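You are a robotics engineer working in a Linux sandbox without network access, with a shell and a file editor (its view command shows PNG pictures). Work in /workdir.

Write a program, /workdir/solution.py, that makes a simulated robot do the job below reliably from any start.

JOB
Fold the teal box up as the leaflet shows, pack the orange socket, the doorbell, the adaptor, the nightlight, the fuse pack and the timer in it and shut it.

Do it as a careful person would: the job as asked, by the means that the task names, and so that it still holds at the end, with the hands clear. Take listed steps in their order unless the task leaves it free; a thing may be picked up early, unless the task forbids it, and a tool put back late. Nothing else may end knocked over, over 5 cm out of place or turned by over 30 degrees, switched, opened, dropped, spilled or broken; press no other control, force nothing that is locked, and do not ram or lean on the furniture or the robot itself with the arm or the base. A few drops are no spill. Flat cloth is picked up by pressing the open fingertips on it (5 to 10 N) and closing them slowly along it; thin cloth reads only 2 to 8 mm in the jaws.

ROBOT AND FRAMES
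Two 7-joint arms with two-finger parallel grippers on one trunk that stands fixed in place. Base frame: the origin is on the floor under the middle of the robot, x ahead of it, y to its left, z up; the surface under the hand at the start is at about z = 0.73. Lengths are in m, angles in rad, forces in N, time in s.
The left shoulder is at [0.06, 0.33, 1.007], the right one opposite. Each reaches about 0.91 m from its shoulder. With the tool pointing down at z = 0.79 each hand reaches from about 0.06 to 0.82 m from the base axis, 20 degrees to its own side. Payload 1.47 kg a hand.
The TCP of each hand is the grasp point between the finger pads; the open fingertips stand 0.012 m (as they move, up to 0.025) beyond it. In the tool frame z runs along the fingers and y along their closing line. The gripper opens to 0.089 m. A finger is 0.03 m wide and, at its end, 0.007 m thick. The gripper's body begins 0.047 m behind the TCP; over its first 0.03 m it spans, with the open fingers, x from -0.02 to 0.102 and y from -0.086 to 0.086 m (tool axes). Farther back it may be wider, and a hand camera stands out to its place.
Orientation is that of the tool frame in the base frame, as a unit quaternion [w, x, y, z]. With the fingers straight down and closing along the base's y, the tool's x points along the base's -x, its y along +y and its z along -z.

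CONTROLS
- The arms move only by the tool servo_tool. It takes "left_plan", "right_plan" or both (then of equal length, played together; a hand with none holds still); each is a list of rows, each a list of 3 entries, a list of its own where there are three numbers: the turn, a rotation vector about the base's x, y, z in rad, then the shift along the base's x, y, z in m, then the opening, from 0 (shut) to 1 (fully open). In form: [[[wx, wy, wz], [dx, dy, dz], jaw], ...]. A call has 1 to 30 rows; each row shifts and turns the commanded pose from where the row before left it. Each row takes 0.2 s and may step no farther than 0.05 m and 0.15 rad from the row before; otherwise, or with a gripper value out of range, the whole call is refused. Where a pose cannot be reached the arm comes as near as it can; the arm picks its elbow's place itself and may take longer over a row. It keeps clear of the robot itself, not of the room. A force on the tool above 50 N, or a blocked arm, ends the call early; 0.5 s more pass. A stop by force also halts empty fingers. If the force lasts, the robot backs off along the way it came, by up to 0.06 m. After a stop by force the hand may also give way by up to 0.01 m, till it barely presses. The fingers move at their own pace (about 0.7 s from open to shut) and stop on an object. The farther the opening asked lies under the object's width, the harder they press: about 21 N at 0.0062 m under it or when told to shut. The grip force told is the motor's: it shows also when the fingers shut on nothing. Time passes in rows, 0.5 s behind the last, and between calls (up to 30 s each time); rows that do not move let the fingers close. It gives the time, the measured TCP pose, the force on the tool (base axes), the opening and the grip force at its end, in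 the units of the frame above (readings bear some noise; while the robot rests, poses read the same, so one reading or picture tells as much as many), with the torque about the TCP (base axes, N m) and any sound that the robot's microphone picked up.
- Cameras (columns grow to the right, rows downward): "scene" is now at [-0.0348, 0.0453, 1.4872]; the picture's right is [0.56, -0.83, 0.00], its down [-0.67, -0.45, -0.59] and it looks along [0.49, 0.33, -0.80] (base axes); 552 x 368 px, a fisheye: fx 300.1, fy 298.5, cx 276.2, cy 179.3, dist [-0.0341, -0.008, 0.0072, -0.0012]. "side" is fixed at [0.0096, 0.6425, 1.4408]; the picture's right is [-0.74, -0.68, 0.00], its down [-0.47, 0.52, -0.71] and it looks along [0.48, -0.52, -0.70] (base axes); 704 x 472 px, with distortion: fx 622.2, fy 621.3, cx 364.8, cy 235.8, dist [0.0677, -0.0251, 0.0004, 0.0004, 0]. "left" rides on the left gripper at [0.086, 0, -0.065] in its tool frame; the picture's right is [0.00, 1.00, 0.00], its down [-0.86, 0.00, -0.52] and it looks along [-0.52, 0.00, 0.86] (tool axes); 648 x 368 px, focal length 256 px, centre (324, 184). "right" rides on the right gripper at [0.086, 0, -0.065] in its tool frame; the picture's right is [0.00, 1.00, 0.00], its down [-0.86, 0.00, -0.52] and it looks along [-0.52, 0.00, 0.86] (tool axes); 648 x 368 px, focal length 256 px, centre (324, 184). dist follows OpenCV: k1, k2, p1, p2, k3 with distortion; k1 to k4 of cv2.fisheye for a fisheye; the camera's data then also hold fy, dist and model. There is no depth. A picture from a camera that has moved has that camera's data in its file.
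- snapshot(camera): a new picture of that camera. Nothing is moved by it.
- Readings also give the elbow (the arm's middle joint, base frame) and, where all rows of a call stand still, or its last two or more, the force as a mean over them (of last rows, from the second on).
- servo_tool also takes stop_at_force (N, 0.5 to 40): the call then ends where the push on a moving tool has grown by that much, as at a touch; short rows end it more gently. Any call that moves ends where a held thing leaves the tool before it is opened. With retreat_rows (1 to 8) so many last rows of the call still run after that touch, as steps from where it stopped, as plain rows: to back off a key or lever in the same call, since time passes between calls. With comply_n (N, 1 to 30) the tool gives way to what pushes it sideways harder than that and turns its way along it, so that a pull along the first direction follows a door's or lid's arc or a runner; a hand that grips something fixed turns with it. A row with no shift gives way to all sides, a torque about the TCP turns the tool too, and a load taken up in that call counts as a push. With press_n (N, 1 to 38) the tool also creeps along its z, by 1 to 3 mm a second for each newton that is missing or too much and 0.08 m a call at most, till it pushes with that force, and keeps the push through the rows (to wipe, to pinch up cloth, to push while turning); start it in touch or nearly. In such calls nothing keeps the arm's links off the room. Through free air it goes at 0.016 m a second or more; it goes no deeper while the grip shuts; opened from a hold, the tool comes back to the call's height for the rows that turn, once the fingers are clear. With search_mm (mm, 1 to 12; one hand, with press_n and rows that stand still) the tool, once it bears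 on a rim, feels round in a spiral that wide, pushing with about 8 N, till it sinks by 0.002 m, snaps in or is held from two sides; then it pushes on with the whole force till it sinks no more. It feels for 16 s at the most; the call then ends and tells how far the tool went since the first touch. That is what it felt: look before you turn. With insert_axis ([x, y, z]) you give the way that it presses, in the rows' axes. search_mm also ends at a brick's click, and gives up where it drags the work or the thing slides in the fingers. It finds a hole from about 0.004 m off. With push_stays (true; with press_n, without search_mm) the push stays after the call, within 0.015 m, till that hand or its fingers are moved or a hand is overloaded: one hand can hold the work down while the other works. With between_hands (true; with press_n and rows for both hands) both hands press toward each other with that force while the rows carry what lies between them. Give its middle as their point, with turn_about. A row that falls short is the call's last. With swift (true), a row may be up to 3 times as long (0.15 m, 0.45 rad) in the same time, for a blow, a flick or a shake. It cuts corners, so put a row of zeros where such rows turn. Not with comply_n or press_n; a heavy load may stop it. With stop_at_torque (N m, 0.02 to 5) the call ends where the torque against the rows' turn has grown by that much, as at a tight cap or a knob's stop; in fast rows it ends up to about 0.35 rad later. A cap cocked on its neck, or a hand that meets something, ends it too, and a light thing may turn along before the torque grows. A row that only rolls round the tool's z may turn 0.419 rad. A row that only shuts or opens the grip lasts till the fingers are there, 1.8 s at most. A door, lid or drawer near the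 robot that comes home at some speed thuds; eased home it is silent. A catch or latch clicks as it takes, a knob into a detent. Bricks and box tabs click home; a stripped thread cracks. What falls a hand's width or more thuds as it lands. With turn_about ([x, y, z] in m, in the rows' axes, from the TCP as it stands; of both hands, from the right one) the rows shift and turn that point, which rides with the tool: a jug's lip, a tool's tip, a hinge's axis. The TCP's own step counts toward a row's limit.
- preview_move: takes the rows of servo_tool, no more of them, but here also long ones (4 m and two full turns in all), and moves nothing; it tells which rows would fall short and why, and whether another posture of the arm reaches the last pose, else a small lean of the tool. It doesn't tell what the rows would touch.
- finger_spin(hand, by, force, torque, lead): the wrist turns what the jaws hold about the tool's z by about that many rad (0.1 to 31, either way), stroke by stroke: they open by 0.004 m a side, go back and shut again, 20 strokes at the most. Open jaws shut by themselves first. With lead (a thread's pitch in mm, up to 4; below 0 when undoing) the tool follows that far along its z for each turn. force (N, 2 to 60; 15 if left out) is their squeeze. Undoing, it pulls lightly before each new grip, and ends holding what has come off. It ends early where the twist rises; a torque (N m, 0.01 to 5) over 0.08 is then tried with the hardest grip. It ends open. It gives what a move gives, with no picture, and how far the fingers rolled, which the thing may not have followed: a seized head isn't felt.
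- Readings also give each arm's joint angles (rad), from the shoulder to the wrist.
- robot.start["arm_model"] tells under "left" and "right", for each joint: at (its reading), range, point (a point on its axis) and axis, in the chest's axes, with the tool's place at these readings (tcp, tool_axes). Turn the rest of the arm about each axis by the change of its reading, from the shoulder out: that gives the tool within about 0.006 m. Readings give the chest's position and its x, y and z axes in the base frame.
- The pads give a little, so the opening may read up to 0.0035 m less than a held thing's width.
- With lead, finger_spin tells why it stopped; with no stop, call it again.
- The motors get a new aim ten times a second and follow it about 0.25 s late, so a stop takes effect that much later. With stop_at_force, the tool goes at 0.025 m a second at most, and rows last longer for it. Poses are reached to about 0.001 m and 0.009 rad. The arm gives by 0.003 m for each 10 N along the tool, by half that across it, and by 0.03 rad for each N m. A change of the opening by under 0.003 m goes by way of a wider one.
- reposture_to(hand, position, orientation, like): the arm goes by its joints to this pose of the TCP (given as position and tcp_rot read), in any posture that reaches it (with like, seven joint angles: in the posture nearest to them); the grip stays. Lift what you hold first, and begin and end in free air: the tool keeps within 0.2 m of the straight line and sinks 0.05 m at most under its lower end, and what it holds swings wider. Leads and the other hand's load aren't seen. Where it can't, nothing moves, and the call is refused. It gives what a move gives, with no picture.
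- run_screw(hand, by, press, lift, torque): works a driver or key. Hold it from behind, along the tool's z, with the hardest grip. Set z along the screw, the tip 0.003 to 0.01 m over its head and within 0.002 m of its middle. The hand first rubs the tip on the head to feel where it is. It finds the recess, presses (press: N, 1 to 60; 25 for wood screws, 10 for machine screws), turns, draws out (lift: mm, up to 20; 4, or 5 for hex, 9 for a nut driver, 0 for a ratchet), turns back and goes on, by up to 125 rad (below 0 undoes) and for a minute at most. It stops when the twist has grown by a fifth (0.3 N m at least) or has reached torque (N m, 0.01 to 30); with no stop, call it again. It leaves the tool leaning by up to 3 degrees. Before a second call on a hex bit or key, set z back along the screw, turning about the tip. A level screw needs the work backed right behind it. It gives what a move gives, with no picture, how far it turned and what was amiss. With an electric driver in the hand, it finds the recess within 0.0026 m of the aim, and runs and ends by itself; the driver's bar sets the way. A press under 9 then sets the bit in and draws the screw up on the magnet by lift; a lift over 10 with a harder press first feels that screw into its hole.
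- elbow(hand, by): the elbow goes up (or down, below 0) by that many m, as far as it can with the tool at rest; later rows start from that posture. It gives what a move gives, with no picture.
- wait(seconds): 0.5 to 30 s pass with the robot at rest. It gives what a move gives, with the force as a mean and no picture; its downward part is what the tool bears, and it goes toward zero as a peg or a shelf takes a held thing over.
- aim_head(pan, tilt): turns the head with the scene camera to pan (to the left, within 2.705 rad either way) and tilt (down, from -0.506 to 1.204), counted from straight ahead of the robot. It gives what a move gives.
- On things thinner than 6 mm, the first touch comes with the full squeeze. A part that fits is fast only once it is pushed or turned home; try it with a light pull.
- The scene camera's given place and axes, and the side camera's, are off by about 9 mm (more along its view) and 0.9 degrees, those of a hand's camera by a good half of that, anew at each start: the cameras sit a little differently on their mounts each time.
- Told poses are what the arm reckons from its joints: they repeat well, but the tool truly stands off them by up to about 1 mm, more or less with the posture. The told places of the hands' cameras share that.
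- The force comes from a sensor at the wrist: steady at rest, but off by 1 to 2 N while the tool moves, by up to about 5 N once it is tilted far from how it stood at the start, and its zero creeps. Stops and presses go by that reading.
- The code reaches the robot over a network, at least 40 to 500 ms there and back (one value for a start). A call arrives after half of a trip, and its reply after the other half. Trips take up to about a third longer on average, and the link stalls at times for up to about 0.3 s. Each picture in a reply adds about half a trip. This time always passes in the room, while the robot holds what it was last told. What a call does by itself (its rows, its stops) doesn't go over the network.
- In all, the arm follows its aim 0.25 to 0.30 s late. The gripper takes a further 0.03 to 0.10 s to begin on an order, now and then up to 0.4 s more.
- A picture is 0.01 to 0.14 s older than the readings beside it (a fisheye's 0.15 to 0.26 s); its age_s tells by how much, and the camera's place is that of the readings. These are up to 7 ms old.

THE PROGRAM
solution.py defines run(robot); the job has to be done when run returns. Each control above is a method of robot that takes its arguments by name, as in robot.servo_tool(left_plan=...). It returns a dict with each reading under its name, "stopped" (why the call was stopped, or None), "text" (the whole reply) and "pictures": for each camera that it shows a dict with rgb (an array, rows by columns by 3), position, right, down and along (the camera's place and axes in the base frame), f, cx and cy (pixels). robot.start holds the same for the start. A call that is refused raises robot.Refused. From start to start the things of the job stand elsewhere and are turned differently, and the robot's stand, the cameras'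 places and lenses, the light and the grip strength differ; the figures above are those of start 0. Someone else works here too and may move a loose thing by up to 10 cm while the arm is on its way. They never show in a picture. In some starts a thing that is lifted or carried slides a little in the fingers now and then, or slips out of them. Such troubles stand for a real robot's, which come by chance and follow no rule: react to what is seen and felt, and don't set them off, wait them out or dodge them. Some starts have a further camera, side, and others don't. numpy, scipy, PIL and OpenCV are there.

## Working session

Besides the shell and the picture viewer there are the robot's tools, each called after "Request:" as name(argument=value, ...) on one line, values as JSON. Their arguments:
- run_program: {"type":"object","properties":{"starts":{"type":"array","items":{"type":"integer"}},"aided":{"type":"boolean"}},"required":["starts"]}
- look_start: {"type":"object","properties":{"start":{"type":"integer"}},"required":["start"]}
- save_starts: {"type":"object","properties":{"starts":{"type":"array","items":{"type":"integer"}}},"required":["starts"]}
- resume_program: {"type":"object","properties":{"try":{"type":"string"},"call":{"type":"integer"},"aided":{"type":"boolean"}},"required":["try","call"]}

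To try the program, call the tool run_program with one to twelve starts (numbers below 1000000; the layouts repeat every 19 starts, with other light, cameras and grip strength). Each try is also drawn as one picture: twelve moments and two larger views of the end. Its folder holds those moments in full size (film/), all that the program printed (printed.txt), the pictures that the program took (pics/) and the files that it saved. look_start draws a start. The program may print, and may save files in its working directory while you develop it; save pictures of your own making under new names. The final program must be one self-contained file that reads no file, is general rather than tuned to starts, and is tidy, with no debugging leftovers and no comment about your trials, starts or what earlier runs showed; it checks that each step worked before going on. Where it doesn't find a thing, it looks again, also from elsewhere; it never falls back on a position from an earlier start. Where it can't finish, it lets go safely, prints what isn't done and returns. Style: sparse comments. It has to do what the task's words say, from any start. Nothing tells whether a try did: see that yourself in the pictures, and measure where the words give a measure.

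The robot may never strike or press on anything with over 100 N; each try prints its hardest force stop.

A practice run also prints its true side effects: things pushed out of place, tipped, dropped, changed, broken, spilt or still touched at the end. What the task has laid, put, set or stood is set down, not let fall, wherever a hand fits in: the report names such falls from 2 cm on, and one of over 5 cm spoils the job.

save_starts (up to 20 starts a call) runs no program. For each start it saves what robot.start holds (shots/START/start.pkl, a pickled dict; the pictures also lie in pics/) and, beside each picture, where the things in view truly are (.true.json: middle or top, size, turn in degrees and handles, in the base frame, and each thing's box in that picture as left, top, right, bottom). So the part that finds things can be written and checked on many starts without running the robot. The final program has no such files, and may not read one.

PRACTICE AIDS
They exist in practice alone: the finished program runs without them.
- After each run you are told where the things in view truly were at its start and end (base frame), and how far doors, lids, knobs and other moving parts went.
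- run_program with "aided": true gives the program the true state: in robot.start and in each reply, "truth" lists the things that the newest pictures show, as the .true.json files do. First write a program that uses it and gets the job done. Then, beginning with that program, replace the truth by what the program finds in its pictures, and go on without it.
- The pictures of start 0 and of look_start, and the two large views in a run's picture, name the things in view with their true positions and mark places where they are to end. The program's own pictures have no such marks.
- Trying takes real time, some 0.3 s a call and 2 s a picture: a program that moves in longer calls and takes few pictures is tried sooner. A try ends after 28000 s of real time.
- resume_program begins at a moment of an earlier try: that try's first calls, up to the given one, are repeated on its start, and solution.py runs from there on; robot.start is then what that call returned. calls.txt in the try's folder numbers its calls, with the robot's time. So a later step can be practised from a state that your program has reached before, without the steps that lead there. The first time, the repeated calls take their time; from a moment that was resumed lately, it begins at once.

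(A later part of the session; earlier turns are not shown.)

```bash
cd /workdir && cat dev/main.py
```

```text
STEPS = (('look over the table', Job.survey, Job.surveyed),
         ('clear a space', clear_space, space_cleared),
         ('slide the blank there', slide_blank, blank_placed),
         ('lift the side walls', lift_sides, partial(sides_stand, usual=18, least=11)),
         ('fold the side walls up', fold_sides, partial(sides_stand, usual=81, least=68)),
         *((f'fold the {end} ear on the {side} side in', partial(fold_ear, su=su, sv=sv), partial(ear_in, su=su, sv=sv))
           for end, sv in (('front', 1), ('back', -1)) for side, su in (('far', 1), ('near', -1))),
         ('fold and lock the front wall', fold_front, front_locked),
         ('fold the back wall up', fold_back, back_up),
         ('fold the wings of the lid', fold_wings, wings_in),
         ('fold the flap', fold_flap, flap_in),
         ('turn the box', turn_box, box_turned),
         ('pack the things', pack_all, all_packed),
         ('lower the lid', lower_lid, partial(lid_beyond, least=135)),
         ('tuck the flap in', tuck_flap, partial(lid_beyond, least=174)))


def carry_out(job, name, act, check):
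    for attempt in range(4):
        try:
            act(job)
        except Failed as trouble:
            print(f'Trouble while trying to {name}: {trouble}')
            job.let_go()
        if check(job):
            return
    raise Failed(f'four attempts to {name} have failed')


def run(robot):
    job = Job(robot)
    for done, step in enumerate(STEPS):
        try:
            carry_out(job, *step)
        except Failed as trouble:
            job.let_go()
            print(f'Stopped: {trouble}. Not done: ' + ', '.join(name for name, *_ in STEPS[done:]))
            return
    print('The box is folded, packed and shut.')
```

```bash
cd /workdir && cat dev/fold.py
```

```text
HAND = {1: 'left', -1: 'right'}
SIDES, WINGS = [('side', 1), ('side', -1)], [('wing', 1), ('wing', -1)]
EARS = [('ear', su, sv) for sv in (1, -1) for su in (1, -1)]


def facing(s, outward=0, lean=30):
    """Axes of the hand on side s, leaning away from the other hand, with its camera toward it."""
    return aim(-90 * s, outward * s, lean * s)


def look_down(job, scans, *states):
    return job.look({hand: job.box.pose((0, 125 * s, 105), facing(s, lean=38), FULL_GAP) for s, hand in HAND.items()},
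                    scans, SIDES + EARS, states)


def slide_blank(job):
    """Holds the blank between fingers at both its ends and slides it."""
    def stop(box, s, out, z=None):
        v = (176.5 if s > 0 else 301.6) + 16 + out
        return box.pose((0, s * v, levels[s] if z is None else z), facing(s, lean=0), 36)
    box, goal, levels = job.box, folding_place(job.table), {}
    job.travel(**{hand: [job.lifted(hand, 150), stop(box, s, -35, 130), stop(box, s, -35, 15)] for s, hand in HAND.items()})
    for s, hand in HAND.items():
        job.move(**{hand: stop(box, s, -35, -6)}, stop_at_force=3)
        levels[s] = box.local(job.at[hand].p)[2] - tip_depth(36) - 2.6
    job.both(lambda s: [stop(box, s, -35, 12), stop(box, s, 7, 12), stop(box, s, 7), stop(box, s, -2)], step=12)
    count = int(max(np.linalg.norm(goal.origin - box.origin) / 0.01, abs(goal.yaw - box.yaw) / 2)) + 2
    way = [Frame(box.origin + k * (goal.origin - box.origin), turn(z=box.yaw + k * (goal.yaw - box.yaw)))
           for k in np.linspace(0, 1, count)]
    job.both(lambda s: [stop(frame, s, -2) for frame in way] + [stop(goal, s, 7), stop(goal, s, 7, 20)], step=20)
    job.card = Card(goal)


def stands_at(job, goal):
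    return np.linalg.norm(job.box.origin - goal.origin) < 0.014 and abs(job.box.yaw - goal.yaw) < 5


def blank_placed(job):
    look_down(job, {})
    return stands_at(job, folding_place(job.table))


def lift_sides(job):
    """Squeezes the blank between two pads, which then rise with the edges of the side walls."""
    def pad(s, u, z):
        return box.pose((u * s, 0, z), facing(s, 8, 35), 44.4, at=(-15, -22.2, -1.5))

    def height(s):
        return (job.measured(HAND[s]).p[2] - pad(s, 0, 0).p[2]) * 1000

    def squeeze():
        return (job.force('left') - job.force('right')) @ box.axes[:, 0] / 2
    box = job.box
    job.travel(**{hand: [pad(s, 147, 70), pad(s, 147, 12)] for s, hand in HAND.items()})
    for s, hand in HAND.items():
        job.move(**{hand: pad(s, 147, -8)}, stop_at_force=3)
    floor = {s: height(s) + 0.3 for s in HAND}
    job.both(lambda s: pad(s, 147, floor[s]))
    zero, u, sag, last = squeeze(), 140, {1: 0, -1: 0}, 0
    for force, z in ((0, 0), (6, 0), (10, 0), (14, 5), (19, 7), (21, 9), (20, 14), (17, 20), (13, 26), (9, 33)):
        if force:
            u -= (force - squeeze() + zero) / 1.5 + np.sqrt(48.5 ** 2 - last ** 2) - np.sqrt(48.5 ** 2 - z ** 2)
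        job.both(lambda s: pad(s, max(u, 112), floor[s] + z + sag[s]), step=10, rest=0)
        last = z
        for s in HAND if force else ():
            sag[s] += 0.9 * (floor[s] + z - height(s))
    job.both(lambda s: pad(s, 147, floor[s] + 20), step=10)


def fold_sides(job):
    def pad(s, angle, out=0, up=0):
        if angle <= 90:
            u, z = 89.9 + 48.5 * cos(angle) + 1.5 * sin(angle), 48.5 * sin(angle) - 8.5
        else:
            u, z = 91.5 + 38 * cos(angle) + 1.5 * sin(angle), 1.5 + 38 * sin(angle) - 1.5 * cos(angle)
        axes = facing(s, np.interp(angle, [0, 90, 160], [14, 10, 20]))
        return box.pose(((u + out) * s, 0, max(z, 5) + up), axes, 32, at=(-15, -16, -1.5))
    box = job.box
    job.travel(**{hand: [pad(s, 18, 10, 75), pad(s, 18, 10, 20)] for s, hand in HAND.items()})
    job.both(lambda s: [pad(s, 18, 9)] + [pad(s, angle) for angle in np.linspace(18, 140, 22)], rest=2)
    job.wait(30)
    job.both(lambda s: [pad(s, angle) for angle in range(140, 65, -8)] + [pad(s, 68, 5, 70)])


def sides_stand(job, usual, least):
    """At the near side wall the right wrist stands nearly straight and may have flipped, so it is swung back."""
    job.move(left=job.lifted('left', 130), right=job.lifted('right', 130))
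    job.swing('right', job.box.pose((0, -150, 130), facing(-1, lean=38)), (15, 0, 0, 145, 60, 42, -123))
    angles = look_down(job, dict.fromkeys(SIDES, range(0, usual + 30, 5)), dict.fromkeys(SIDES, usual))
    return min(angles[name] for name in SIDES) > least


def fold_ear(job, su, sv):
    """One hand holds the side wall while the other sweeps its ear inward, beyond square."""
    def holder(u, v, z, gap=40, **how):
        return box.pose((u * su, -v * sv, z), facing(-sv), gap, **how)

    def finger(u, v, z=28.7):
        return box.swung((u * su, v * sv, 48), turn(y=lean)).pose((u * su, v * sv, z), facing(sv))

    def sweep(angle):
        return finger(91.5 - 36 * sin(angle) + 1.5 * cos(angle) + 9 * np.tanh(4 * cos(angle)),
                      71 + 36 * cos(angle) + 1.5 * sin(angle) + 13 * np.tanh(2.5 * sin(angle)))
    box, folding, holding = job.box, HAND[sv], HAND[-sv]
    most = (150 if sv > 0 else 160) + 5 * (job.card.angles['ear', su, sv] > 45)
    lean = np.clip(200 * (0.29 - box.point((126 * su, 0, 0))[0]), 0, 12)
    job.travel(**{holding: holder(93, 40, 100), folding: finger(126, 105, 100)})
    job.move(**{holding: [holder(93, 30, 50), holder(91.5, 30, 25)], folding: [finger(126, 105, 50), finger(126, 105)]},
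             step=20)
    job.move(**{holding: holder(91.5, 30, 25, 3, grip=True)}, rest=3)
    job.move(**{folding: [sweep(angle) for angle in np.linspace(0, most, 20)]}, rest=2)
    if sv < 0:
        job.wait(15)
    job.move(**{folding: [sweep(angle) for angle in range(most, 60, -12)] + [finger(60, 115, 100)]})
    job.move(**{holding: [holder(91.5, 30, 25)] * 4 + [holder(91.5, 40, 100)]})


def ear_in(job, su, sv):
    """A front ear has to stay a little short of square, a back ear a little beyond."""
    name, (usual, least) = ('ear', su, sv), (77, 62) if sv > 0 else (96, 89)
    return look_down(job, {name: range(0, 121, 5)}, {name: usual})[name] > least


def side_grip(box, u, v, z, gap=3, **how):
    return box.pose((u, v, z), aim(-90, 0, -22), gap, **how)


def inner_tip(box, v, z, gap, lean=0, **how):
    """The left hand with the tip of the finger on the tray's side at this place."""
    return box.pose((0, v, z), aim(0, 0, lean), gap, at=(0, gap / 2, 0), **how)


def hold_side(job, above, ready):
    """The right hand takes the far side wall while the left gets ready at the front."""
    box, holder = job.box, partial(side_grip, job.box)
    job.travel(right=[box.pose((60, -130, 130), aim(-90), 40), holder(93, -32, 120, 40)],
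               left=[box.pose((0, 190, 130), aim(0)), above])
    job.move(right=[holder(93, -22, 50, 40), holder(91.5, -22, 25, 40)], left=ready, step=20)
    job.move(right=holder(91.5, -22, 25, grip=True), rest=3)
    if not job.grasps('right', 1.2, 6):
        raise Failed('the side wall was missed')


def roll_front(job):
    """Raises the front wall from below and rolls it over the ears."""
    def knuckle(v, z, lean=30):
        return box.pose((0, v, z), aim(0, 0, lean), at=(0, 13, -13.3))

    def behind(angle):
        lean, share = np.interp(angle, [45, 100], [30, 10]), np.interp(angle, [45, 70], [0, 1])
        edge = knuckle(74.5 + 97 * cos(angle), 1.5 + 97 * sin(angle), lean)
        face = box.pose((0, 74.5 + 80 * cos(angle) + 1.5 * sin(angle), 1.5 + 80 * sin(angle) - 1.5 * cos(angle)),
                        aim(0, 0, lean), at=(0, 7, 0.7))
        return edge._replace(p=edge.p + share * (face.p - edge.p))
    box = job.box
    holder, tip = partial(side_grip, box), partial(inner_tip, box)
    hold_side(job, knuckle(190, 80), knuckle(190, 21))
    job.move(right=holder(88.5, -22, 60, grip=True), step=15)
    job.move(left=behind(12), step=8)
    slid = job.move(left=[behind(angle) for angle in range(16, 45, 4)], right=holder(91.5, -22, 25, grip=True),
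                    step=8, stop_at_force=9)
    job.held.clear()
    if slid:
        raise Failed('the tray has slid in the jaws')
    job.move(left=[behind(angle) for angle in range(50, 101, 5)])
    job.move(left=[tip(58, 78, 0, 8), tip(50, 72, 0, 6), tip(44, 65, 0, 3), tip(40, 58, 0), tip(39, 56, 0, -3)])
    job.move(left=[tip(39, 56, gap, -3) for gap in range(8, 57, 8)], rest=2)
    job.move(left=[tip(39, 51, 56), tip(39, 45, 56)])
    job.move(left=[tip(39, 43, 45), tip(40, 38, 41), tip(42, 32, 38)])


def catch_front(job):
    """Takes a rolled front wall that has sprung half open between the fingers, and stands it up again."""
    def fork(angle, gap=38, up=0):
        return tip(41.5 + 49 * cos(angle), 57 + up, gap, np.interp(angle, [50, 90], [42, 24]))
    tip, start = partial(inner_tip, job.box), job.card.angles['front']
    hold_side(job, fork(start, 60, 70), fork(start, 60, 20))
    job.move(left=[fork(start, gap) for gap in (60, 52, 45, 38)], step=10, rest=2)
    job.move(left=[fork(angle) for angle in np.linspace(start, 90, 10)])
    job.move(left=[tip(40, 53, 40, 18), tip(40, 48, 41, 12), tip(40, 43, 41, 6), tip(40, 38, 41), tip(42, 32, 38)])


def pinch_front(job):
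    """Sweeps the inner wall down and pinches it against the front wall, easing its tabs over the floor."""
    tip, job.clicks = partial(inner_tip, job.box), 0
    job.move(left=[tip(45, 26, 35), tip(47, 20, 32), tip(48, 13, 32), tip(49, 7, 32)])
    job.move(left=[tip(52, 7.5, 26), tip(55, 8, 21, grip=True)], rest=4)
    for k in range(1, 5):
        job.move(left=tip(55 + 2 * k, 8 + k, 21 - 2 * k, grip=True), rest=3)
    if not 6 < job.gap('left') < 12:
        raise Failed('the inner wall does not close against the front wall')


def fold_front(job):
    """Light strokes down the double wall push its tabs into their slots, where they click; a press seats them."""
    def astride(z, gap):
        return inner_tip(job.box, 65.3, z, 9)._replace(gap=gap)

    def on_top(z):
        return job.box.pose((0, 70.5, z), aim(0))
    rolled = job.card.angles['top'] > 30
    if rolled and job.card.angles['front'] > 80:
        take_front(job)
    else:
        (catch_front if rolled else roll_front)(job)
        pinch_front(job)
    for squeeze in (7.5, 7.5, 7, 6):
        if job.clicks < 2:
            job.move(left=[astride(12, 18)] * 3 + [astride(22, 18), astride(22, 13), astride(22, squeeze)], step=8, rest=4)
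            sprung = job.gap('left') > 9.9
            for z, gap in ((22, 0), (24, 0), (22, squeeze)) if sprung else ():
                job.move(left=astride(z, gap), rest=4)
            job.move(left=astride(8, squeeze), step=2, rest=3)
            job.jaws(left=18)
    for hand, height in zip(HANDS, (93, 145)):
        job.jaws(**{hand: 40}, rest=3)
        job.move(**{hand: job.lifted(hand, height)})
    if job.clicks:
        job.move(left=[on_top(70)] * 4 + [on_top(62)])
        job.move(left=on_top(30), stop_at_force=25)


def front_locked(job):
    locked = {'front': 89.5, 'top': 87, 'inner': 92, **dict.fromkeys(SIDES + EARS[:2], 89)}
    poses = {hand: job.box.pose((0, v, 130), aim(90 * SIDE[hand]), FULL_GAP) for hand, v in zip(HANDS, (100, -130))}
    angles = job.look(poses, {'front': range(0, 96, 5)}, SIDES + EARS[2:], (locked, {'front': 45, 'top': 60, 'inner': 50}))
    return angles['front'] > 85 and angles['top'] > 70 and job.clicks > 0


def look_at_lid(job, scans, state, v=-170):
    return job.look({'left': job.box.pose((0, 80, 160), aim(90, 0, 20), FULL_GAP),
                     'right': job.box.pose((50, v, 250), aim(0), FULL_GAP)},
                    {'back': range(0, 71, 3), **scans}, ['lid'], (state,))


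def tipped(box, angle):
    return box.swung((0, 76, 0), turn(x=-angle))


def front_grip(box, gap=9, up=0, lean=0):
    """The left hand astride the front wall; it grips unless a gap is given."""
    return box.pose((lean * (1.3 + up / 52), 71.5, 16 + abs(lean) / 4 + up), aim(0, lean), gap, grip=gap == 9)


def take_front(job, lean=0):
    box = job.box
    job.travel(left=[job.lifted('left', 130), front_grip(box, 40, 100, lean), front_grip(box, 40, 45, lean)])
    job.move(left=[front_grip(box, gap, 0, lean) for gap in (40, 20, 9)], step=20, rest=3)
    if not job.grasps('left', 6, 13):
        raise Failed('the front wall was missed')


def leave_front(job, lean=0):
    job.move(left=[front_grip(job.box, 36, 0, lean)] * 4 + [front_grip(job.box, 36, 50, lean)], step=20, rest=0)


def fold_back(job):
    """Tips the tray till a finger fits under the flap, and with it swings the lid and the back wall up."""
    def knuckle(v, z):
        return box.pose((0, v, z), aim(0, 0, -45), at=(0, -13, -13.3))

    def behind(angle):
        along, across = np.array([0, -cos(angle), sin(angle)]), np.array([0, -sin(angle), -cos(angle)])
        hinge = (0, -74, 1.5) + 1.5 * across
        edge = knuckle(*(hinge + 212 * along)[1:])
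        face = box.pose(hinge + np.interp(angle, [60, 90], [195, 165]) * along, aim(0, 0, -45), at=(0, -7, 0.7))
        return edge._replace(p=edge.p + np.interp(angle, [45, 70], [0, 1]) * (face.p - edge.p))
    box = job.box
    job.travel(right=[box.pose((0, -250, 150), aim(0)), knuckle(-325, 80)])
    job.move(right=knuckle(-325, 28), step=20)
    take_front(job)
    job.move(left=[front_grip(tipped(box, angle)) for angle in (2, 4, 6, 8)])
    job.move(right=behind(7), step=12)
    job.move(left=[front_grip(tipped(box, angle)) for angle in (6, 4, 2, 0)], right=[behind(a) for a in range(10, 41, 5)])
    job.move(right=[behind(angle) for angle in range(45, 106, 5)])
    job.wait(30)
    job.move(right=[behind(angle) for angle in range(100, 39, -10)])
    job.move(right=[knuckle(-290, 130), knuckle(-330, 200)])
    leave_front(job)


def back_up(job):
    return look_at_lid(job, {'lid': range(-4, 41, 4)}, {'back': 44, 'lid': 7})['back'] > 30


def lid_frame(box, back, lid):
    """Origin in the lid's hinge, x along it, y out of the lid's inner face, z toward the flap."""
    return box.sub((0, -74 - 49 * cos(back), 1.5 + 49 * sin(back)), turn(x=90 - lid))


def flap_frame(lid, angle):
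    return lid.sub((0, 0, 138), turn(x=-angle))


def wing_frame(lid, su, angle):
    return lid.swung((87 * su, 0, 0), turn(z=su * angle))


def fold_wings(job):
    """Tips the tray till the lid stands upright, and rolls each wing inward in the jaws."""
    def held(angle, gap=3, out=0, behind=0):
        return wing_frame(lid, su, angle).pose((su * (112 + out), -behind, 96 + out / 3), aim(90 - 90 * su, 20 * su),
                                               gap, grip=gap == 3)
    box, angles = job.box, job.card.angles
    job.travel(right=box.pose((0, -330, 250), aim(0)))
    take_front(job)
    job.move(left=[front_grip(tipped(box, angle)) for angle in range(5, 41, 5)])
    for su in (su for su in (1, -1) if angles['wing', su] < 35):
        x = min(0.40 - 0.04 * su, job.table.foot(np.array([-0.15, 0.1])).min() - (0.24 if su > 0 else 0.13))
        shown = tipped(Frame((x, -0.05, TABLE + 0.02), np.eye(3)), 40)
        lid, start = lid_frame(shown, angles['back'] + 2, angles['back'] + angles['lid'] + 2), angles['wing', su]
        job.move(left=front_grip(shown), step=15)
        job.travel(right=[held(0, 60, 0, 130), held(0, 60, 45, 80), held(start, 60, 45)])
        job.move(right=held(start, 60), step=25)
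        job.move(right=[held(start, gap) for gap in (45, 30, 15, 3)], rest=3)
        job.move(right=[held(angle) for angle in np.linspace(start, 108, 17)], rest=2)
        job.move(right=[held(angle) for angle in np.linspace(108, 55, 9)])
        job.move(right=[held(55, 20)] * 3 + [held(55, 20, 45), held(0, 20, 45), held(0, 20, 45, 80), held(0, 20, 0, 130)])
    job.travel(right=box.pose((0, -310, 230), aim(0)))
    job.move(left=[front_grip(tipped(box, angle)) for angle in range(40, -1, -5)], step=15)
    leave_front(job)


def wings_in(job):
    angles = look_at_lid(job, dict.fromkeys(WINGS, range(0, 91, 6)), dict.fromkeys(WINGS, 55))
    return min(angles[name] for name in WINGS) > 35


def fold_flap(job):
    def held(angle, gap=3, out=10):
        share = angle / 115
        lid = lid_frame(box, back - 11 * share, back + job.card.angles['lid'] - 5 * share)
        return flap_frame(lid, angle).pose((0, 0, out), aim(0), gap, grip=gap == 3)
    box, back, start = job.box, job.card.angles['back'], job.card.angles['flap']
    take_front(job, -30)
    job.travel(right=[box.pose((0, -330, 250), aim(0), 60), held(start, 60, 70)])
    job.move(right=held(start, 60), step=20)
    job.move(right=[held(start, gap) for gap in (45, 30, 15, 3)], rest=3)
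    job.move(right=[held(angle) for angle in np.linspace(start, 115, 20)], rest=5)
    job.move(right=[held(angle) for angle in np.linspace(115, 60, 10)])
    job.move(right=[held(60, 40)] * 4 + [held(60, 40, 70), box.pose((0, -200, 260), aim(0), 40)], step=20)
    leave_front(job, -30)


def flap_in(job):
    return look_at_lid(job, {'flap': range(0, 91, 6)}, {'back': 39, 'flap': 60}, -260)['flap'] > 40


def turn_box(job):
    """Carries the box by its front wall to where that wall faces the robot."""
    box, goal = job.box, packing_place(job.table)
    job.travel(right=over(0.35, -0.44, 270, -90))
    take_front(job, -30)
    way = [Frame(box.origin + k * (goal.origin - box.origin) + (0, 0, 0.004), turn(z=box.yaw + k * (goal.yaw - box.yaw)))
           for k in np.linspace(0, 1, 16)]
    job.move(left=[front_grip(frame, lean=-30) for frame in way + [goal]], step=15)
    job.settle(Card(goal, job.card.angles))
    leave_front(job, -30)


def look_across(job, scans, states=()):
    return job.look({hand: job.box.pose((170 * s, 0, 180), aim(90 - 90 * s), FULL_GAP) for s, hand in HAND.items()},
                    scans, ['back', 'lid'], states)


def box_turned(job):
    look_across(job, {})
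    return stands_at(job, packing_place(job.table))


def all_packed(job):
    look_across(job, {})
    return len(job.packed) == len(THINGS)


def lower_lid(job):
    """Each hand pushes a wing beyond square and, with the lid's edge in its fork, leads it into the tray."""
    def fork(su, lid_angle, wing=99, off=0, up=0):
        lid = lid_frame(box, min(89, back + (lid_angle - first) * 0.8), lid_angle)
        axes = aim(90 - su * np.interp(lid_angle, [51, 110], [125, 120]), 18 * su,
                   np.interp(lid_angle, [51, 110, 160], [-23, 0, 8]))
        gap = np.interp(lid_angle, [51, 65, 80, 125, 145, 162], [39, 32, 30, 31, 38, 40])
        gap += np.interp(lid_angle - first, [0, 14], [12, 0]) + off / 2
        p = wing_frame(lid, su, wing).point((su * (87 + np.interp(lid_angle, [145, 162], [24, 14])), -1.5, 100))
        return box.pose(box.local(p) + (su * off, 0, up), axes, gap, at=(-16, -su * gap / 2, 0))
    if job.box.origin[0] < packing_place(job.table).origin[0] - 0.03:
        turn_box(job)
        look_across(job, {})
    box, back = job.box, job.card.angles['back']
    first = back + job.card.angles['lid']
    job.travel(**{hand: [fork(s, first, 55, 40, 110), fork(s, first, 55, 40)] for s, hand in HAND.items()})
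    job.both(lambda s: [fork(s, first, wing) for wing in np.linspace(55, 99, 8)], step=8, rest=2)
    job.both(lambda s: [fork(s, angle) for angle in np.linspace(first, 126, 21)[1:]], rest=2)
    if job.both(lambda s: [fork(s, angle) for angle in range(129, 163, 3)], stop_at_force=8):
        job.both(lambda s: [fork(s, angle) for angle in range(130, 79, -5)] + [fork(s, 80, 55), fork(s, 80, 55, 40)], step=15)
        raise Failed('a wing does not go into the tray')
    job.wait(20)
    job.both(lambda s: [fork(s, 162, off=6, up=up) for up in (0, 8, 16)] + [fork(s, 162, off=30, up=70)], step=8)


def lid_turn(job):
    """How far the lid has come round from lying flat; at 180 degrees it is shut."""
    return job.card.angles['back'] + job.card.angles['lid']


def lid_beyond(job, least):
    states = [{'back': back, 'lid': lid, 'flap': flap, **dict.fromkeys(WINGS, wing)}
              for back, lid, flap, wing in ((45, 20, 61, 56), (90, 63, 61, 88), (88, 91, 88, 88))]
    look_across(job, {'lid': range(0, 96, 5)}, states)
    return lid_turn(job) > least


def tuck_flap(job):
    """The right hand holds the lid ajar and backs the box, the left bends the flap in and presses the lid down."""
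    def brace(ajar, off=0):
        top, foot = box.local(lid_frame(box, 90, 180 - ajar).point((0, -1.5, 68))), np.array([0, -75.5 - off, 28])
        d = top - foot
        return box.pose((top + foot) / 2, aim(180, 0, -np.degrees(np.arctan2(d[2], d[1]))), min(np.linalg.norm(d), FULL_GAP))

    def tuck(ajar, angle, off=0):
        flap = flap_frame(lid_frame(box, 90, 180 - ajar), angle)
        axes = aim(90, 20, np.interp(angle, [60, 100], [35, 18]))
        return box.pose(box.local(flap.point((0, -1.5 - off, 19))), axes, at=(-16, 0, 0))

    def top(z, u=0):
        return box.pose((u, 48, z), aim(90))
    if lid_turn(job) < 135:
        lower_lid(job)
        if not lid_beyond(job, 135):
            raise Failed('the lid does not stay down')
    box, ajar = job.box, np.clip(182 - lid_turn(job), 14, 22)
    if lid_turn(job) < 170:
        above = brace(30, 6)
        job.travel(left=box.pose((40, 110, 190), aim(90, 20, 30)),
                   right=[above._replace(p=above.p + (0, -0.05, 0.13)), raised(above, 50)])
        job.swing('left', job.at['left'], (112, -50, -57, 160, -73, 54, -57))
        job.move(right=[above, brace(ajar + 5, 3), brace(ajar + 2), brace(ajar)], step=8)
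        job.move(left=[tuck(ajar, 60, 25)] + [tuck(ajar, angle) for angle in range(60, 133, 4)], step=15, rest=3)
        lower = np.linspace(ajar, 14, 5)[1:]
        job.move(left=[tuck(angle, 132) for angle in lower], right=[brace(angle) for angle in lower], rest=2)
        away = tuck(14, 112)._replace(p=tuck(14, 112).p + box.axes @ (0, 0.025, 0.008))
        job.move(left=[tuck(14, angle) for angle in range(120, 87, -8)] + [away, raised(away, 50)], step=10)
    job.move(left=[top(130), top(98)])
    if job.move(left=top(52), stop_at_force=10) and box.local(job.at['left'].p)[2] - tip_depth(0) > 60:
        raise Failed('the flap does not go in')
    job.wait(30)
    job.move(left=[top(57), top(120), top(140, 130)], step=12,
             right=[job.shifted('right', box.axes @ by) for by in ((0, -12, 12), (0, -30, 100), (-130, -30, 120))])
```

```bash
cd /workdir && cat dev/work.py dev/things.py
```

```text
def over(x, y, height, az):
    return Pose(np.array([x, y, TABLE + height / 1000]), aim(az), 0.)


class Job(Arms):
    """The arms, and what is known of the cameras, the table, the box and the things."""

    def __init__(self, robot):
        super().__init__(robot)
        self.mounts, self.card, self.table, self.looks_left = Mounts(), None, None, 60
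        self.things, self.places, self.fallen, self.packed = dict(THINGS), {}, set(), []

    @property
    def box(self):
        return self.card.box

    def view(self, hand):
        return View(hand, self.call('snapshot', camera=hand)['pictures'][hand], self.mounts.values)

    def travel(self, **ways):
        """Bends the ways round the leaflet."""
        def bent(hand, way):
            setbacks = maximum_filter1d([0, *map(self.table.setback, way[:-1]), 0], 3)
            return [*map(drawn_in, [self.at[hand]] + way, setbacks), way[-1]]
        if self.table:
            step = 22 if any(hand in self.held for hand in ways) else 36
            ways = {hand: bent(hand, way) for hand, way in self.spread(ways, step).items()}
        super().travel(**ways)

    def views_from(self, **ways):
        self.travel(**ways)
        return [self.view(hand) for hand in ways]

    def view_over(self, x, y, height, az):
        """The left hand's view from about this place; none if it can't get there."""
        pose = over(x, y, height, az)._replace(gap=FULL_GAP)
        pose = drawn_in(pose, self.table.setback(pose))
        return self.views_from(left=[self.lifted('left', min(height, 200)), pose]) if within_reach('left', pose) else []

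    def survey(self):
        """Finds the blank, calibrates the cameras on it, and finds the table's bounds and the things."""
        views = self.views_from(left=over(0.40, 0.22, 270, -170), right=over(0.40, -0.17, 270, 179))
        views += self.views_from(left=over(0.50, 0.22, 290, 0), right=over(0.50, -0.17, 290, 0))
        for attempt in range(3):
            card = Card(Frame.on_table(0.45, -0.1, 0)).searched(views, 170, 180).searched(views, 24, 6)
            x, y = np.clip(card.box.origin[:2] - (0.03, 0), (0.36, -0.22), (0.48, 0.05))
            views += self.views_from(left=over(x, y + 0.12, 170 + 30 * attempt, 80),
                                     right=over(x, y - 0.2, 170 + 30 * attempt, -80))
            mounts = Mounts()
            self.card = card.fitted(views, mounts=mounts, reaches=(14, 8, 4, 2))
            if self.card.share_seen(views, 500) > 0.6:
                break
        else:
            raise Failed('the flat box was not found')
        views += self.views_from(**{hand: Frame.on_table(x, y, 0).pose((0, 125 * s, 115), aim(-90 * s, 0, 38 * s))
                                    for hand, s in SIDE.items()})
        self.mounts = Mounts(mounts.values)
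        self.card = self.card.fitted(views, mounts=self.mounts, reaches=(4, 3, 2))
        self.table = Table(views, self.card)
        for name in THINGS:
            if not self.spot(name, views):
                self.search(name)

    def surveyed(self):
        return len(self.places) == len(THINGS)

    def in_tray(self, point, margin=0):
        u, v, _ = self.box.local(point)
        return self.card.angles['front'] > 45 and abs(u) < 90 + margin and abs(v) < 72 + margin

    def through_wall(self, points):
        u, v, _ = self.box.local(points).T
        return max(abs(u).max() - 90, v.max() - 66) > 2.5

    def way_to(self, pose, height):
        """A way for the left hand, at least that high. It enters and leaves the tray clear of the lid."""
        def gate(like, level):
            return like._replace(p=np.append(self.box.point((185, 20, 0))[:2], level.p[2]))
        inside = self.in_tray(self.at['left'].p)
        start = self.lifted('left', max(height, 100 * inside))
        if inside == self.in_tray(pose.p):
            return [start, pose]
        return [start, gate(start, start), pose] if inside else [start, gate(pose, start), gate(pose, pose), pose]

    def room_around(self, name, points):
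        """How far each point is from the nearest of the other things, seen from above."""
        return np.min([self.things[other].beside(frame, points) for other, frame in self.places.items() if other != name], 0)

    def sighting(self, name, thing, view, allowed):
        """A thing may lie on the card or on others; in the tray it is partly hidden by the walls."""
        merit, frame = thing.find(view, allowed)
        inside = frame and self.in_tray(frame.origin)
        if not (inside or frame and name in self.fallen):
            return merit, frame
        back, found = view.eye.origin - frame.point((0, 0, thing.height)), [(0., None)]
        for level in (CARD * inside, UPPER_LAYER):
            merit, place = thing.near(view, frame.origin + back / back[2] * level / 1000)
            if place and not (inside and self.through_wall(place.point(thing.rim))):
                borne = self.room_around(name, place.origin) < 5
                found.append((merit + 0.15 * inside - 0.15 * (borne != (level > CARD)), place))
        return likeliest(found)

    def on_table(self, points):
        x, y = points[..., 0], points[..., 1]
        return (x > self.table.edge - 0.03) & ((x < self.table.foot(y)) | (y > self.table.leaflet[0, 1] - 0.05))

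    def unclaimed(self, name, view, points):
        """Whether no other thing of the same tint shows at these points."""
        eye, free = view.eye.origin, np.ones(points.shape[:-1], bool)
        for other, frame in self.places.items():
            thing = self.things[other]
            for z in (0, 0.5, 1) if other != name and thing.tint == THINGS[name].tint else ():
                level = frame.origin[2] + z * thing.height / 1000
                met = eye + (points - eye) * (level - eye[2]) / (points[..., 2:] - eye[2])
                free &= thing.beside(frame, met) > 2
        return free

    def spot(self, name, views, close=False):
        """Looks for the thing in these views, if `close` only around its last place, and notes where it is."""
        def allowed(points):
            return self.on_table(points) & (not close or np.linalg.norm(points - last.origin, axis=-1) < 0.15)

        def alone(points):
            return allowed(points) & self.unclaimed(name, views[0], points)
        last, fallen, thing = self.places.get(name), name in self.fallen, THINGS[name]
        merit, frame = likeliest(self.sighting(name, thing, view, allowed) for view in views)
        if fallen and close and merit < 0.83:
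            plain = self.sighting(name, thing.face_down(), views[0], alone)
            if plain[0] > merit and alone(plain[1].point([(0, 0, thing.height)])).all():
                thing, (merit, frame) = thing.face_down(), plain
        if merit > 0.6 and last:
            stayed = np.linalg.norm(frame.origin - last.origin) < 0.008 and abs(cos(frame.yaw - last.yaw)) > cos(8)
            crowded = self.room_around(name, frame.point(thing.rim)).min() < 5
            merit += 0.2 if stayed and self.things[name].flat else 0.06 * crowded
        if merit < 0.83:
            return False
        self.things[name], self.places[name] = thing, frame
        return True

    def spot_toppled(self, name, views, seemed_flat):
        """Finds where the thing's tint shows from all sides, and fits the thing there in any pose."""
        thing, corner = THINGS[name], Frame.on_table(*self.places[name].origin[:2] - 0.16, 0).sub((0, 0, -4))
        grid = corner.point(np.moveaxis(np.mgrid[:81, :81, :27], 0, -1) * 4)
        votes = np.array([view.silhouette(thing.tint, grid) * self.unclaimed(name, view, grid)
                          * (self.card.hits(view.eye.origin, grid.reshape(-1, 3)) > 1).reshape(grid.shape[:-1])
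                          for view in views])
        mass = gaussian_filter((votes.min(0) > -0.5) * votes.sum(0) ** 2 * self.on_table(grid), 3)
        seed = np.unravel_index(mass.argmax(), mass.shape)
        cell, axes, share = thing.posed(votes, unit(np.array([view.eye.origin for view in views]) - grid[seed]), seed)
        if share > 0.05 and not (seemed_flat and abs(axes[2, 2]) > 0.8):
            self.things[name], self.places[name] = thing.upright_block(corner.point(cell * 4), axes)
        return seemed_flat or share > 0.05

    def neighbours(self, name):
        """The thing itself and the loose things close to it, with their distances."""
        apart = {other: np.linalg.norm(frame.origin - self.places[name].origin) for other, frame in self.places.items()}
        return {other: distance for other, distance in apart.items() if distance < 0.085 and other not in self.packed}

    def spot_close(self, name, view):
        """Looks around the thing's last place; what lies beside it may have moved too."""
        for other in self.neighbours(name):
            if other != name:
                self.spot(other, [view])
        return self.spot(name, [view], close=True)

    def search(self, name):
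        for place in ((0.45, 0.3, 220, -140), (0.45, 0.1, 250, -170), (0.5, 0.3, 250, 0), (0.45, 0.4, 200, 80),
                      (0.42, 0.1, 250, -90), (0.6, 0.35, 320, 0), (0.56, 0.1, 320, -60), (0.38, 0.05, 220, 80)):
            if any(self.spot(name, [view]) for view in self.view_over(*place)):
                return
        raise Failed(f'the {name} was not found')

    def look_again(self, name):
        """Looks down on the thing's last place, if it has fallen from several sides, and then everywhere."""
        fallen, views, seen = name in self.fallen, [], []
        self.looks_left -= 1
        if self.looks_left < 0:
            raise Failed(f'the {name} is lost time and again')
        self.move(left=self.lifted('left', 100), step=15, rest=0)
        for height in (150, 175)[:1 + fallen]:
            last, az = self.places[name].origin[:2], angles_of('left', self.at['left'])[0]
            for turned in (0, 80, 160)[:1 + 2 * fallen]:
                for view in self.view_over(*last, height, az - np.copysign(turned, az + 20)):
                    views.append(view)
                    seen.append(self.spot_close(name, view))
            if len(seen) > fallen and all(seen):
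                return
            if len(views) > 1 and self.spot_toppled(name, views, any(seen)):
                if height > 150 or np.linalg.norm(self.places[name].origin[:2] - last) < 0.06:
                    return
        self.search(name)

    def settle(self, card):
        self.places.update({name: self.places[name].carried(self.box, card.box) for name in self.packed})
        self.card = card

    def measure(self, scans, loose=(), states=(), views=None):
        """Fits the box to pictures from both hands, as it last was and in each of the `states`, and keeps the best.
        `scans` gives the angles that some panels may stand at; the `loose` ones may have moved a little."""
        def best(cards):
            return max(cards, key=lambda card: card.merit(views))
        views = views or [self.view(hand) for hand in HANDS]
        guesses, fits = [self.card.bent(state) for state in states] + [self.card], []
        for span, swing in ((0, 0), (24, 6), (120, 60)):
            found = [card.searched(views, span, swing).searched(views, 16, 4) if span else card for card in guesses]
            box = best(card.fitted(views, reaches=(10, 5)) for card in found).box
            fits.append(best(Card(box, card.angles).refined(views, scans, loose) for card in guesses))
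            if fits[-1].share_seen(views) > 0.6:
                break
        card = best(fits)
        if card.angles['back'] and card.share_seen(views) < 0.8:
            card = best([card, card.lid_searched(views).refined(views, scans, loose)])
        if card.share_seen(views) < 0.45:
            raise Failed('the box was lost from sight')
        bent = [name for name in PANELS if card.angles[name] and name not in ('top', 'inner')]
        self.settle(card.fitted(views, bent, self.mounts if card.share_seen(views) > 0.6 else None, (3, 2)))
        return self.card.angles

    def look(self, poses, scans, loose=(), states=()):
        """Takes the hands up and apart to these poses, and measures the box from there, or else from higher up."""
        def measured_from(up):
            ways = {}
            for hand, pose in poses.items():
                above, pose = self.lifted(hand, 130), raised(pose, up)
                ways[hand] = [above, above._replace(p=np.append(pose.p[:2], max(pose.p[2], above.p[2]))), pose]
            self.travel(**ways)
            return self.measure(scans, loose, states)
        for up in (0, 60):
            with suppress(Failed):
                return measured_from(up)
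        return measured_from(120)

    def put_back(self, hand):
        """Lets go of what the hand holds where it was taken."""
        taken = self.held[hand]
        pose, is_card = taken._replace(gap=0.), taken.gap < 15
        if not is_card:
            self.travel(left=self.way_to(raised(pose, 65), 70))
        self.move(**{hand: pose}, stop_at_force=8 if is_card else 5)
        self.jaws(**{hand: taken.gap + 6})

    def let_go(self):
        """Sets down what is held, and takes the hands up."""
        for hand in HANDS[::-1]:
            with suppress(Failed):
                if hand in self.held:
                    self.put_back(hand)
            with suppress(Failed):
                self.jaws(**{hand: min(self.gap(hand) + 8, FULL_GAP)})
                self.move(**{hand: drawn_back(self.at[hand], 45)}, step=10)
                self.move(**{hand: self.lifted(hand, 180)}, step=20)


def likeliest(pairs):
    return max(pairs, key=lambda pair: pair[0])


class Thing:
    """A block that lies flat. Its frame is under the middle of its body, with x along it, toward any pins."""

    def __init__(self, size, fillet, tint, patches=None, pins=0, flat=True):
        self.length, self.width, self.height = self.size = size
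        self.fillet, self.tint, self.pins, self.flat = fillet, tint, pins, flat
        patches = patches or (lambda x, y: tint)
        half = np.array([self.length, self.width, 0]) / 2
        top = np.mgrid[-1:1:9j, -1:1:7j, 0:1].reshape(3, -1).T * (half - 3.5) + (0, 0, self.height)
        shades = np.array([patches(*p[:2]) for p in top])
        self.patches = {colour: top[shades == colour] for colour in sorted(set(shades)) if colour}
        self.mark = patches(self.length / 4, 0)
        rim = [(*(out * half + t * side), *out) for way, side in (np.eye(3)[[0, 1]], np.eye(3)[[1, 0]])
               for out in (way, -way) for t in np.linspace(-1, 1, 12) * (side @ half - 5)]
        self.rim, self.out = np.array(rim)[:, :3], np.array(rim)[:, 3:]
        ends = [(self.length / 2 + x, y, 12) for x in np.linspace(0, pins, 4) for y in (-10, 0, 10)]
        self.shell = np.vstack([self.rim + (0, 0, self.height), ends])
        self.top = top

    def face_down(self):
        return Thing(self.size, self.fillet, self.tint, None, self.pins)

    def toppled(self, *size):
        """A rough block for the thing when it stands on its side or leans on something."""
        return Thing(size, 0, self.tint, flat=False)

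    def beside(self, frame, points):
        """How far outside the thing's outline each point is, seen from above."""
        x, y, _ = np.moveaxis(frame.local(points), -1, 0)
        return np.minimum(np.maximum(abs(x) - self.length / 2, abs(y) - self.width / 2),
                          np.maximum(abs(x - self.pins) - self.length / 2, abs(y) - 12))

    def contour(self, eye, beyond=0.):
        """The outline as seen from these places in the thing's frame: the foot of near sides, the top of far ones."""
        look = eye[..., None, :] - self.rim - (0, 0, self.height / 2)
        slope = np.arctan2(np.sum(look * self.out, -1), look[..., 2])[..., None]
        z = np.where(slope > 0, self.fillet, self.height - self.fillet) - self.fillet * np.sin(slope)
        return self.rim + (beyond + self.fillet * (np.cos(slope) - 1)) * self.out + z * (0, 0, 1)

    def merit(self, view, origins, axes):
        """How well the colours bear out the thing at each of these places; 1 at best."""
        def placed(points):
            return origins[:, None] + points @ axes.T / 1000
        top = np.concatenate([view.vote(colour, placed(points)) for colour, points in self.patches.items()], 1)
        around = view.vote(self.tint, placed(self.contour((view.eye.origin - origins) @ axes * 1000, 4)))
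        return 0.6 * top.mean(1) - 0.4 * around.mean(1)

    def worth(self, view, frame):
        return self.merit(view, frame.origin[None], frame.axes)[0]

    def pin_merit(self, view, frame):
        pins = np.array([[(self.length / 2 + x, y + dy, 10) for dy in (-2, -1, 0, 1, 2)]
                         for x in (6, 9, 12, 15) for y in (-9.5, 9.5)])
        between = np.array([(self.length / 2 + x, 0, 10) for x in (6, 9, 12, 15)])
        return (view.vote('gold', frame.point(pins)).max(1).mean() - view.vote('gold', frame.point(between)).mean()) / 2

    def fitted(self, view, frame):
        """The frame that fits the edges, and the share of them that is seen."""
        def errors(x):
            moved = frame.sub((*x[:2], 0), turn(z=x[2]))
            return np.append((np.sum((view.pixels(moved.point(rim)) - uv) * outward, 1) - offset)[seen], x / 20)

        for millimetres in (4, 2.5, 1.5):
            rim = self.contour(frame.local(view.eye.origin))
            near = rim[:, 2] < self.height / 2
            brow = self.rim - 0.3 * self.fillet * self.out + (0, 0, self.height - 0.3 * self.fillet)
            rim, out = np.vstack([rim, brow[near]]), np.vstack([self.out, self.out[near]])
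            uv, ahead, outer = (view.pixels(frame.point(rim + d)) for d in (0, np.cross(out, (0, 0, 1)), out))
            outward = unit((ahead - uv)[:, ::-1] * (1, -1))
            reach = max(1.5, round(2 * millimetres * np.median(abs(np.sum((outer - uv) * outward, 1)))) / 2)
            offset = view.edges(uv, outward, reach, False)
            seen = np.isfinite(offset)
            x = least_squares(errors, np.zeros(3), loss='cauchy', f_scale=reach / 3, max_nfev=10).x
            frame = frame.sub((*x[:2], 0), turn(z=x[2]))
        return frame, seen.mean()

    def near(self, view, point):
        """The best place for the thing around this point, and its merit."""
        frame = Frame(point, np.eye(3))
        for span, yaws, slack in ((16, np.arange(0, 360, 12), 0), (4, np.arange(-12, 13, 3), 0.02)):
            origins = frame.origin + np.mgrid[-span:span:9j, -span:span:9j, 0:1].reshape(3, -1).T / 1000
            merits = np.array([self.merit(view, origins, turn(z=frame.yaw + yaw)) for yaw in yaws])
            if merits.max() < 0.2:
                return 0., None
            turned, shifted = np.argwhere(merits >= merits.max() - slack)[:None if slack else 1].T
            frame = Frame(origins[shifted].mean(0), turn(z=frame.yaw + yaws[turned].mean()))
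        frame, seen = self.fitted(view, frame)
        if self.pins:
            turned = [frame.sub((0, 0, 0), turn(z=angle)) for angle in (0, 90, 180, 270)]
            frame, seen = self.fitted(view, max(turned, key=lambda f: self.worth(view, f) + self.pin_merit(view, f)))
        return 0.7 * self.worth(view, frame) + 0.3 * seen, frame

    def find(self, view, allowed):
        """The likeliest place of the thing in this view among the points that `allowed` accepts, and its merit."""
        grid = np.mgrid[0.1:0.9:0.004, -0.6:0.7:0.004, 0:1].transpose(1, 2, 3, 0)[:, :, 0] + (0, 0, TABLE)
        marked = np.maximum(view.vote(self.mark, grid + (0, 0, self.height / 1000)), 0)
        peaks = (cv2.blur(marked, (6, 6)) - cv2.blur(marked, (30, 30))) * allowed(grid)
        found = [(0., None)]
        while len(found) < 9 and peaks.max() > 0.25 and found[-1][0] < 0.93:
            i, j = np.unravel_index(peaks.argmax(), peaks.shape)
            blob = np.zeros(peaks.shape, bool)
            blob[max(i - 12, 0):i + 13, max(j - 12, 0):j + 13] = True
            found.append(self.near(view, grid[blob & (peaks > 0.6 * peaks[i, j])].mean(0)))
            peaks[blob] = 0
        return likeliest(found)

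    def posed(self, votes, rays, seed):
        """The middle and axes near `seed` at which the thing covers the silhouettes best, and the share borne out.
        Each view has its direction in `rays`, and its silhouette spread over cells of 4 mm in `votes`."""
        face = np.mgrid[-1:1:2j, -0.9:0.9:5j, -0.9:0.9:5j].reshape(3, -1)
        faces = np.hstack([np.roll(face, k, 0) for k in range(3)]) * np.divide(self.size, 8)[:, None]
        chance = np.random.default_rng(0)
        middles, turns = np.tile(seed, (2000, 1)), Rotation.random(2000, chance)
        for spread in np.geomspace(2, 0.15, 10):
            middles = middles + chance.normal(0, spread, middles.shape)
            turns = Rotation.from_rotvec(chance.normal(0, spread / 8, middles.shape)) * turns
            cells = np.moveaxis(middles[..., None] + turns.as_matrix() @ faces, 1, 0)
            areas = abs(rays @ turns.as_matrix()) / self.size
            seen = np.stack([map_coordinates(vote, cells, order=1, cval=-1).reshape(-1, 3, 50).mean(2) for vote in votes], 1)
            askew = abs(turns.as_matrix()[:, 2]).min(1)
            best = np.repeat(np.argsort(-np.sum(areas * seen, (1, 2)) * (1 - 0.15 * askew))[:100], 20)
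            middles, turns = middles[best], turns[best]
        return middles[0], turns[0].as_matrix(), np.average(seen[best[0]], weights=areas[best[0]])

    def upright_block(self, middle, axes):
        """The block round the thing in this pose, with its frame at the height from which it is best gripped."""
        level = axes[:, abs(axes[2]).argmin()]
        yaw = np.degrees(np.arctan2(level[1], level[0]))
        length, width, height = abs(turn(z=-yaw) @ axes) @ self.size
        below = min(20, (middle[2] - TABLE) * 1000)
        frame = Frame(middle - (0, 0, below / 1000), turn(z=yaw + 90 * (width > length)))
        return self.toppled(max(length, width), min(length, width), below + height / 2), frame


def dial(x, y):
    return 'blue' if 8 < np.hypot(x, y) < 16 else 'grey' if np.hypot(x, y) > 22 else ''


THINGS = {
    'nightlight': Thing((42, 36, 20), 2.5, 'cold', lambda x, y: 'pink' if x > 3 else 'white' if x < -3 else '', 18),
    'orange socket': Thing((90, 37, 21), 3, 'orange'),
    'doorbell': Thing((68, 30, 18), 3, 'cold', lambda x, y: 'white' if x > -5 or abs(y) > 10 else ''),
    'fuse pack': Thing((50, 34, 20), 0, 'yellow'),
    'adaptor': Thing((36, 34, 20), 3, 'cold', lambda x, y: 'black', 18),
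    'timer': Thing((44, 44, 18), 3, 'cold', dial, 18)}
```

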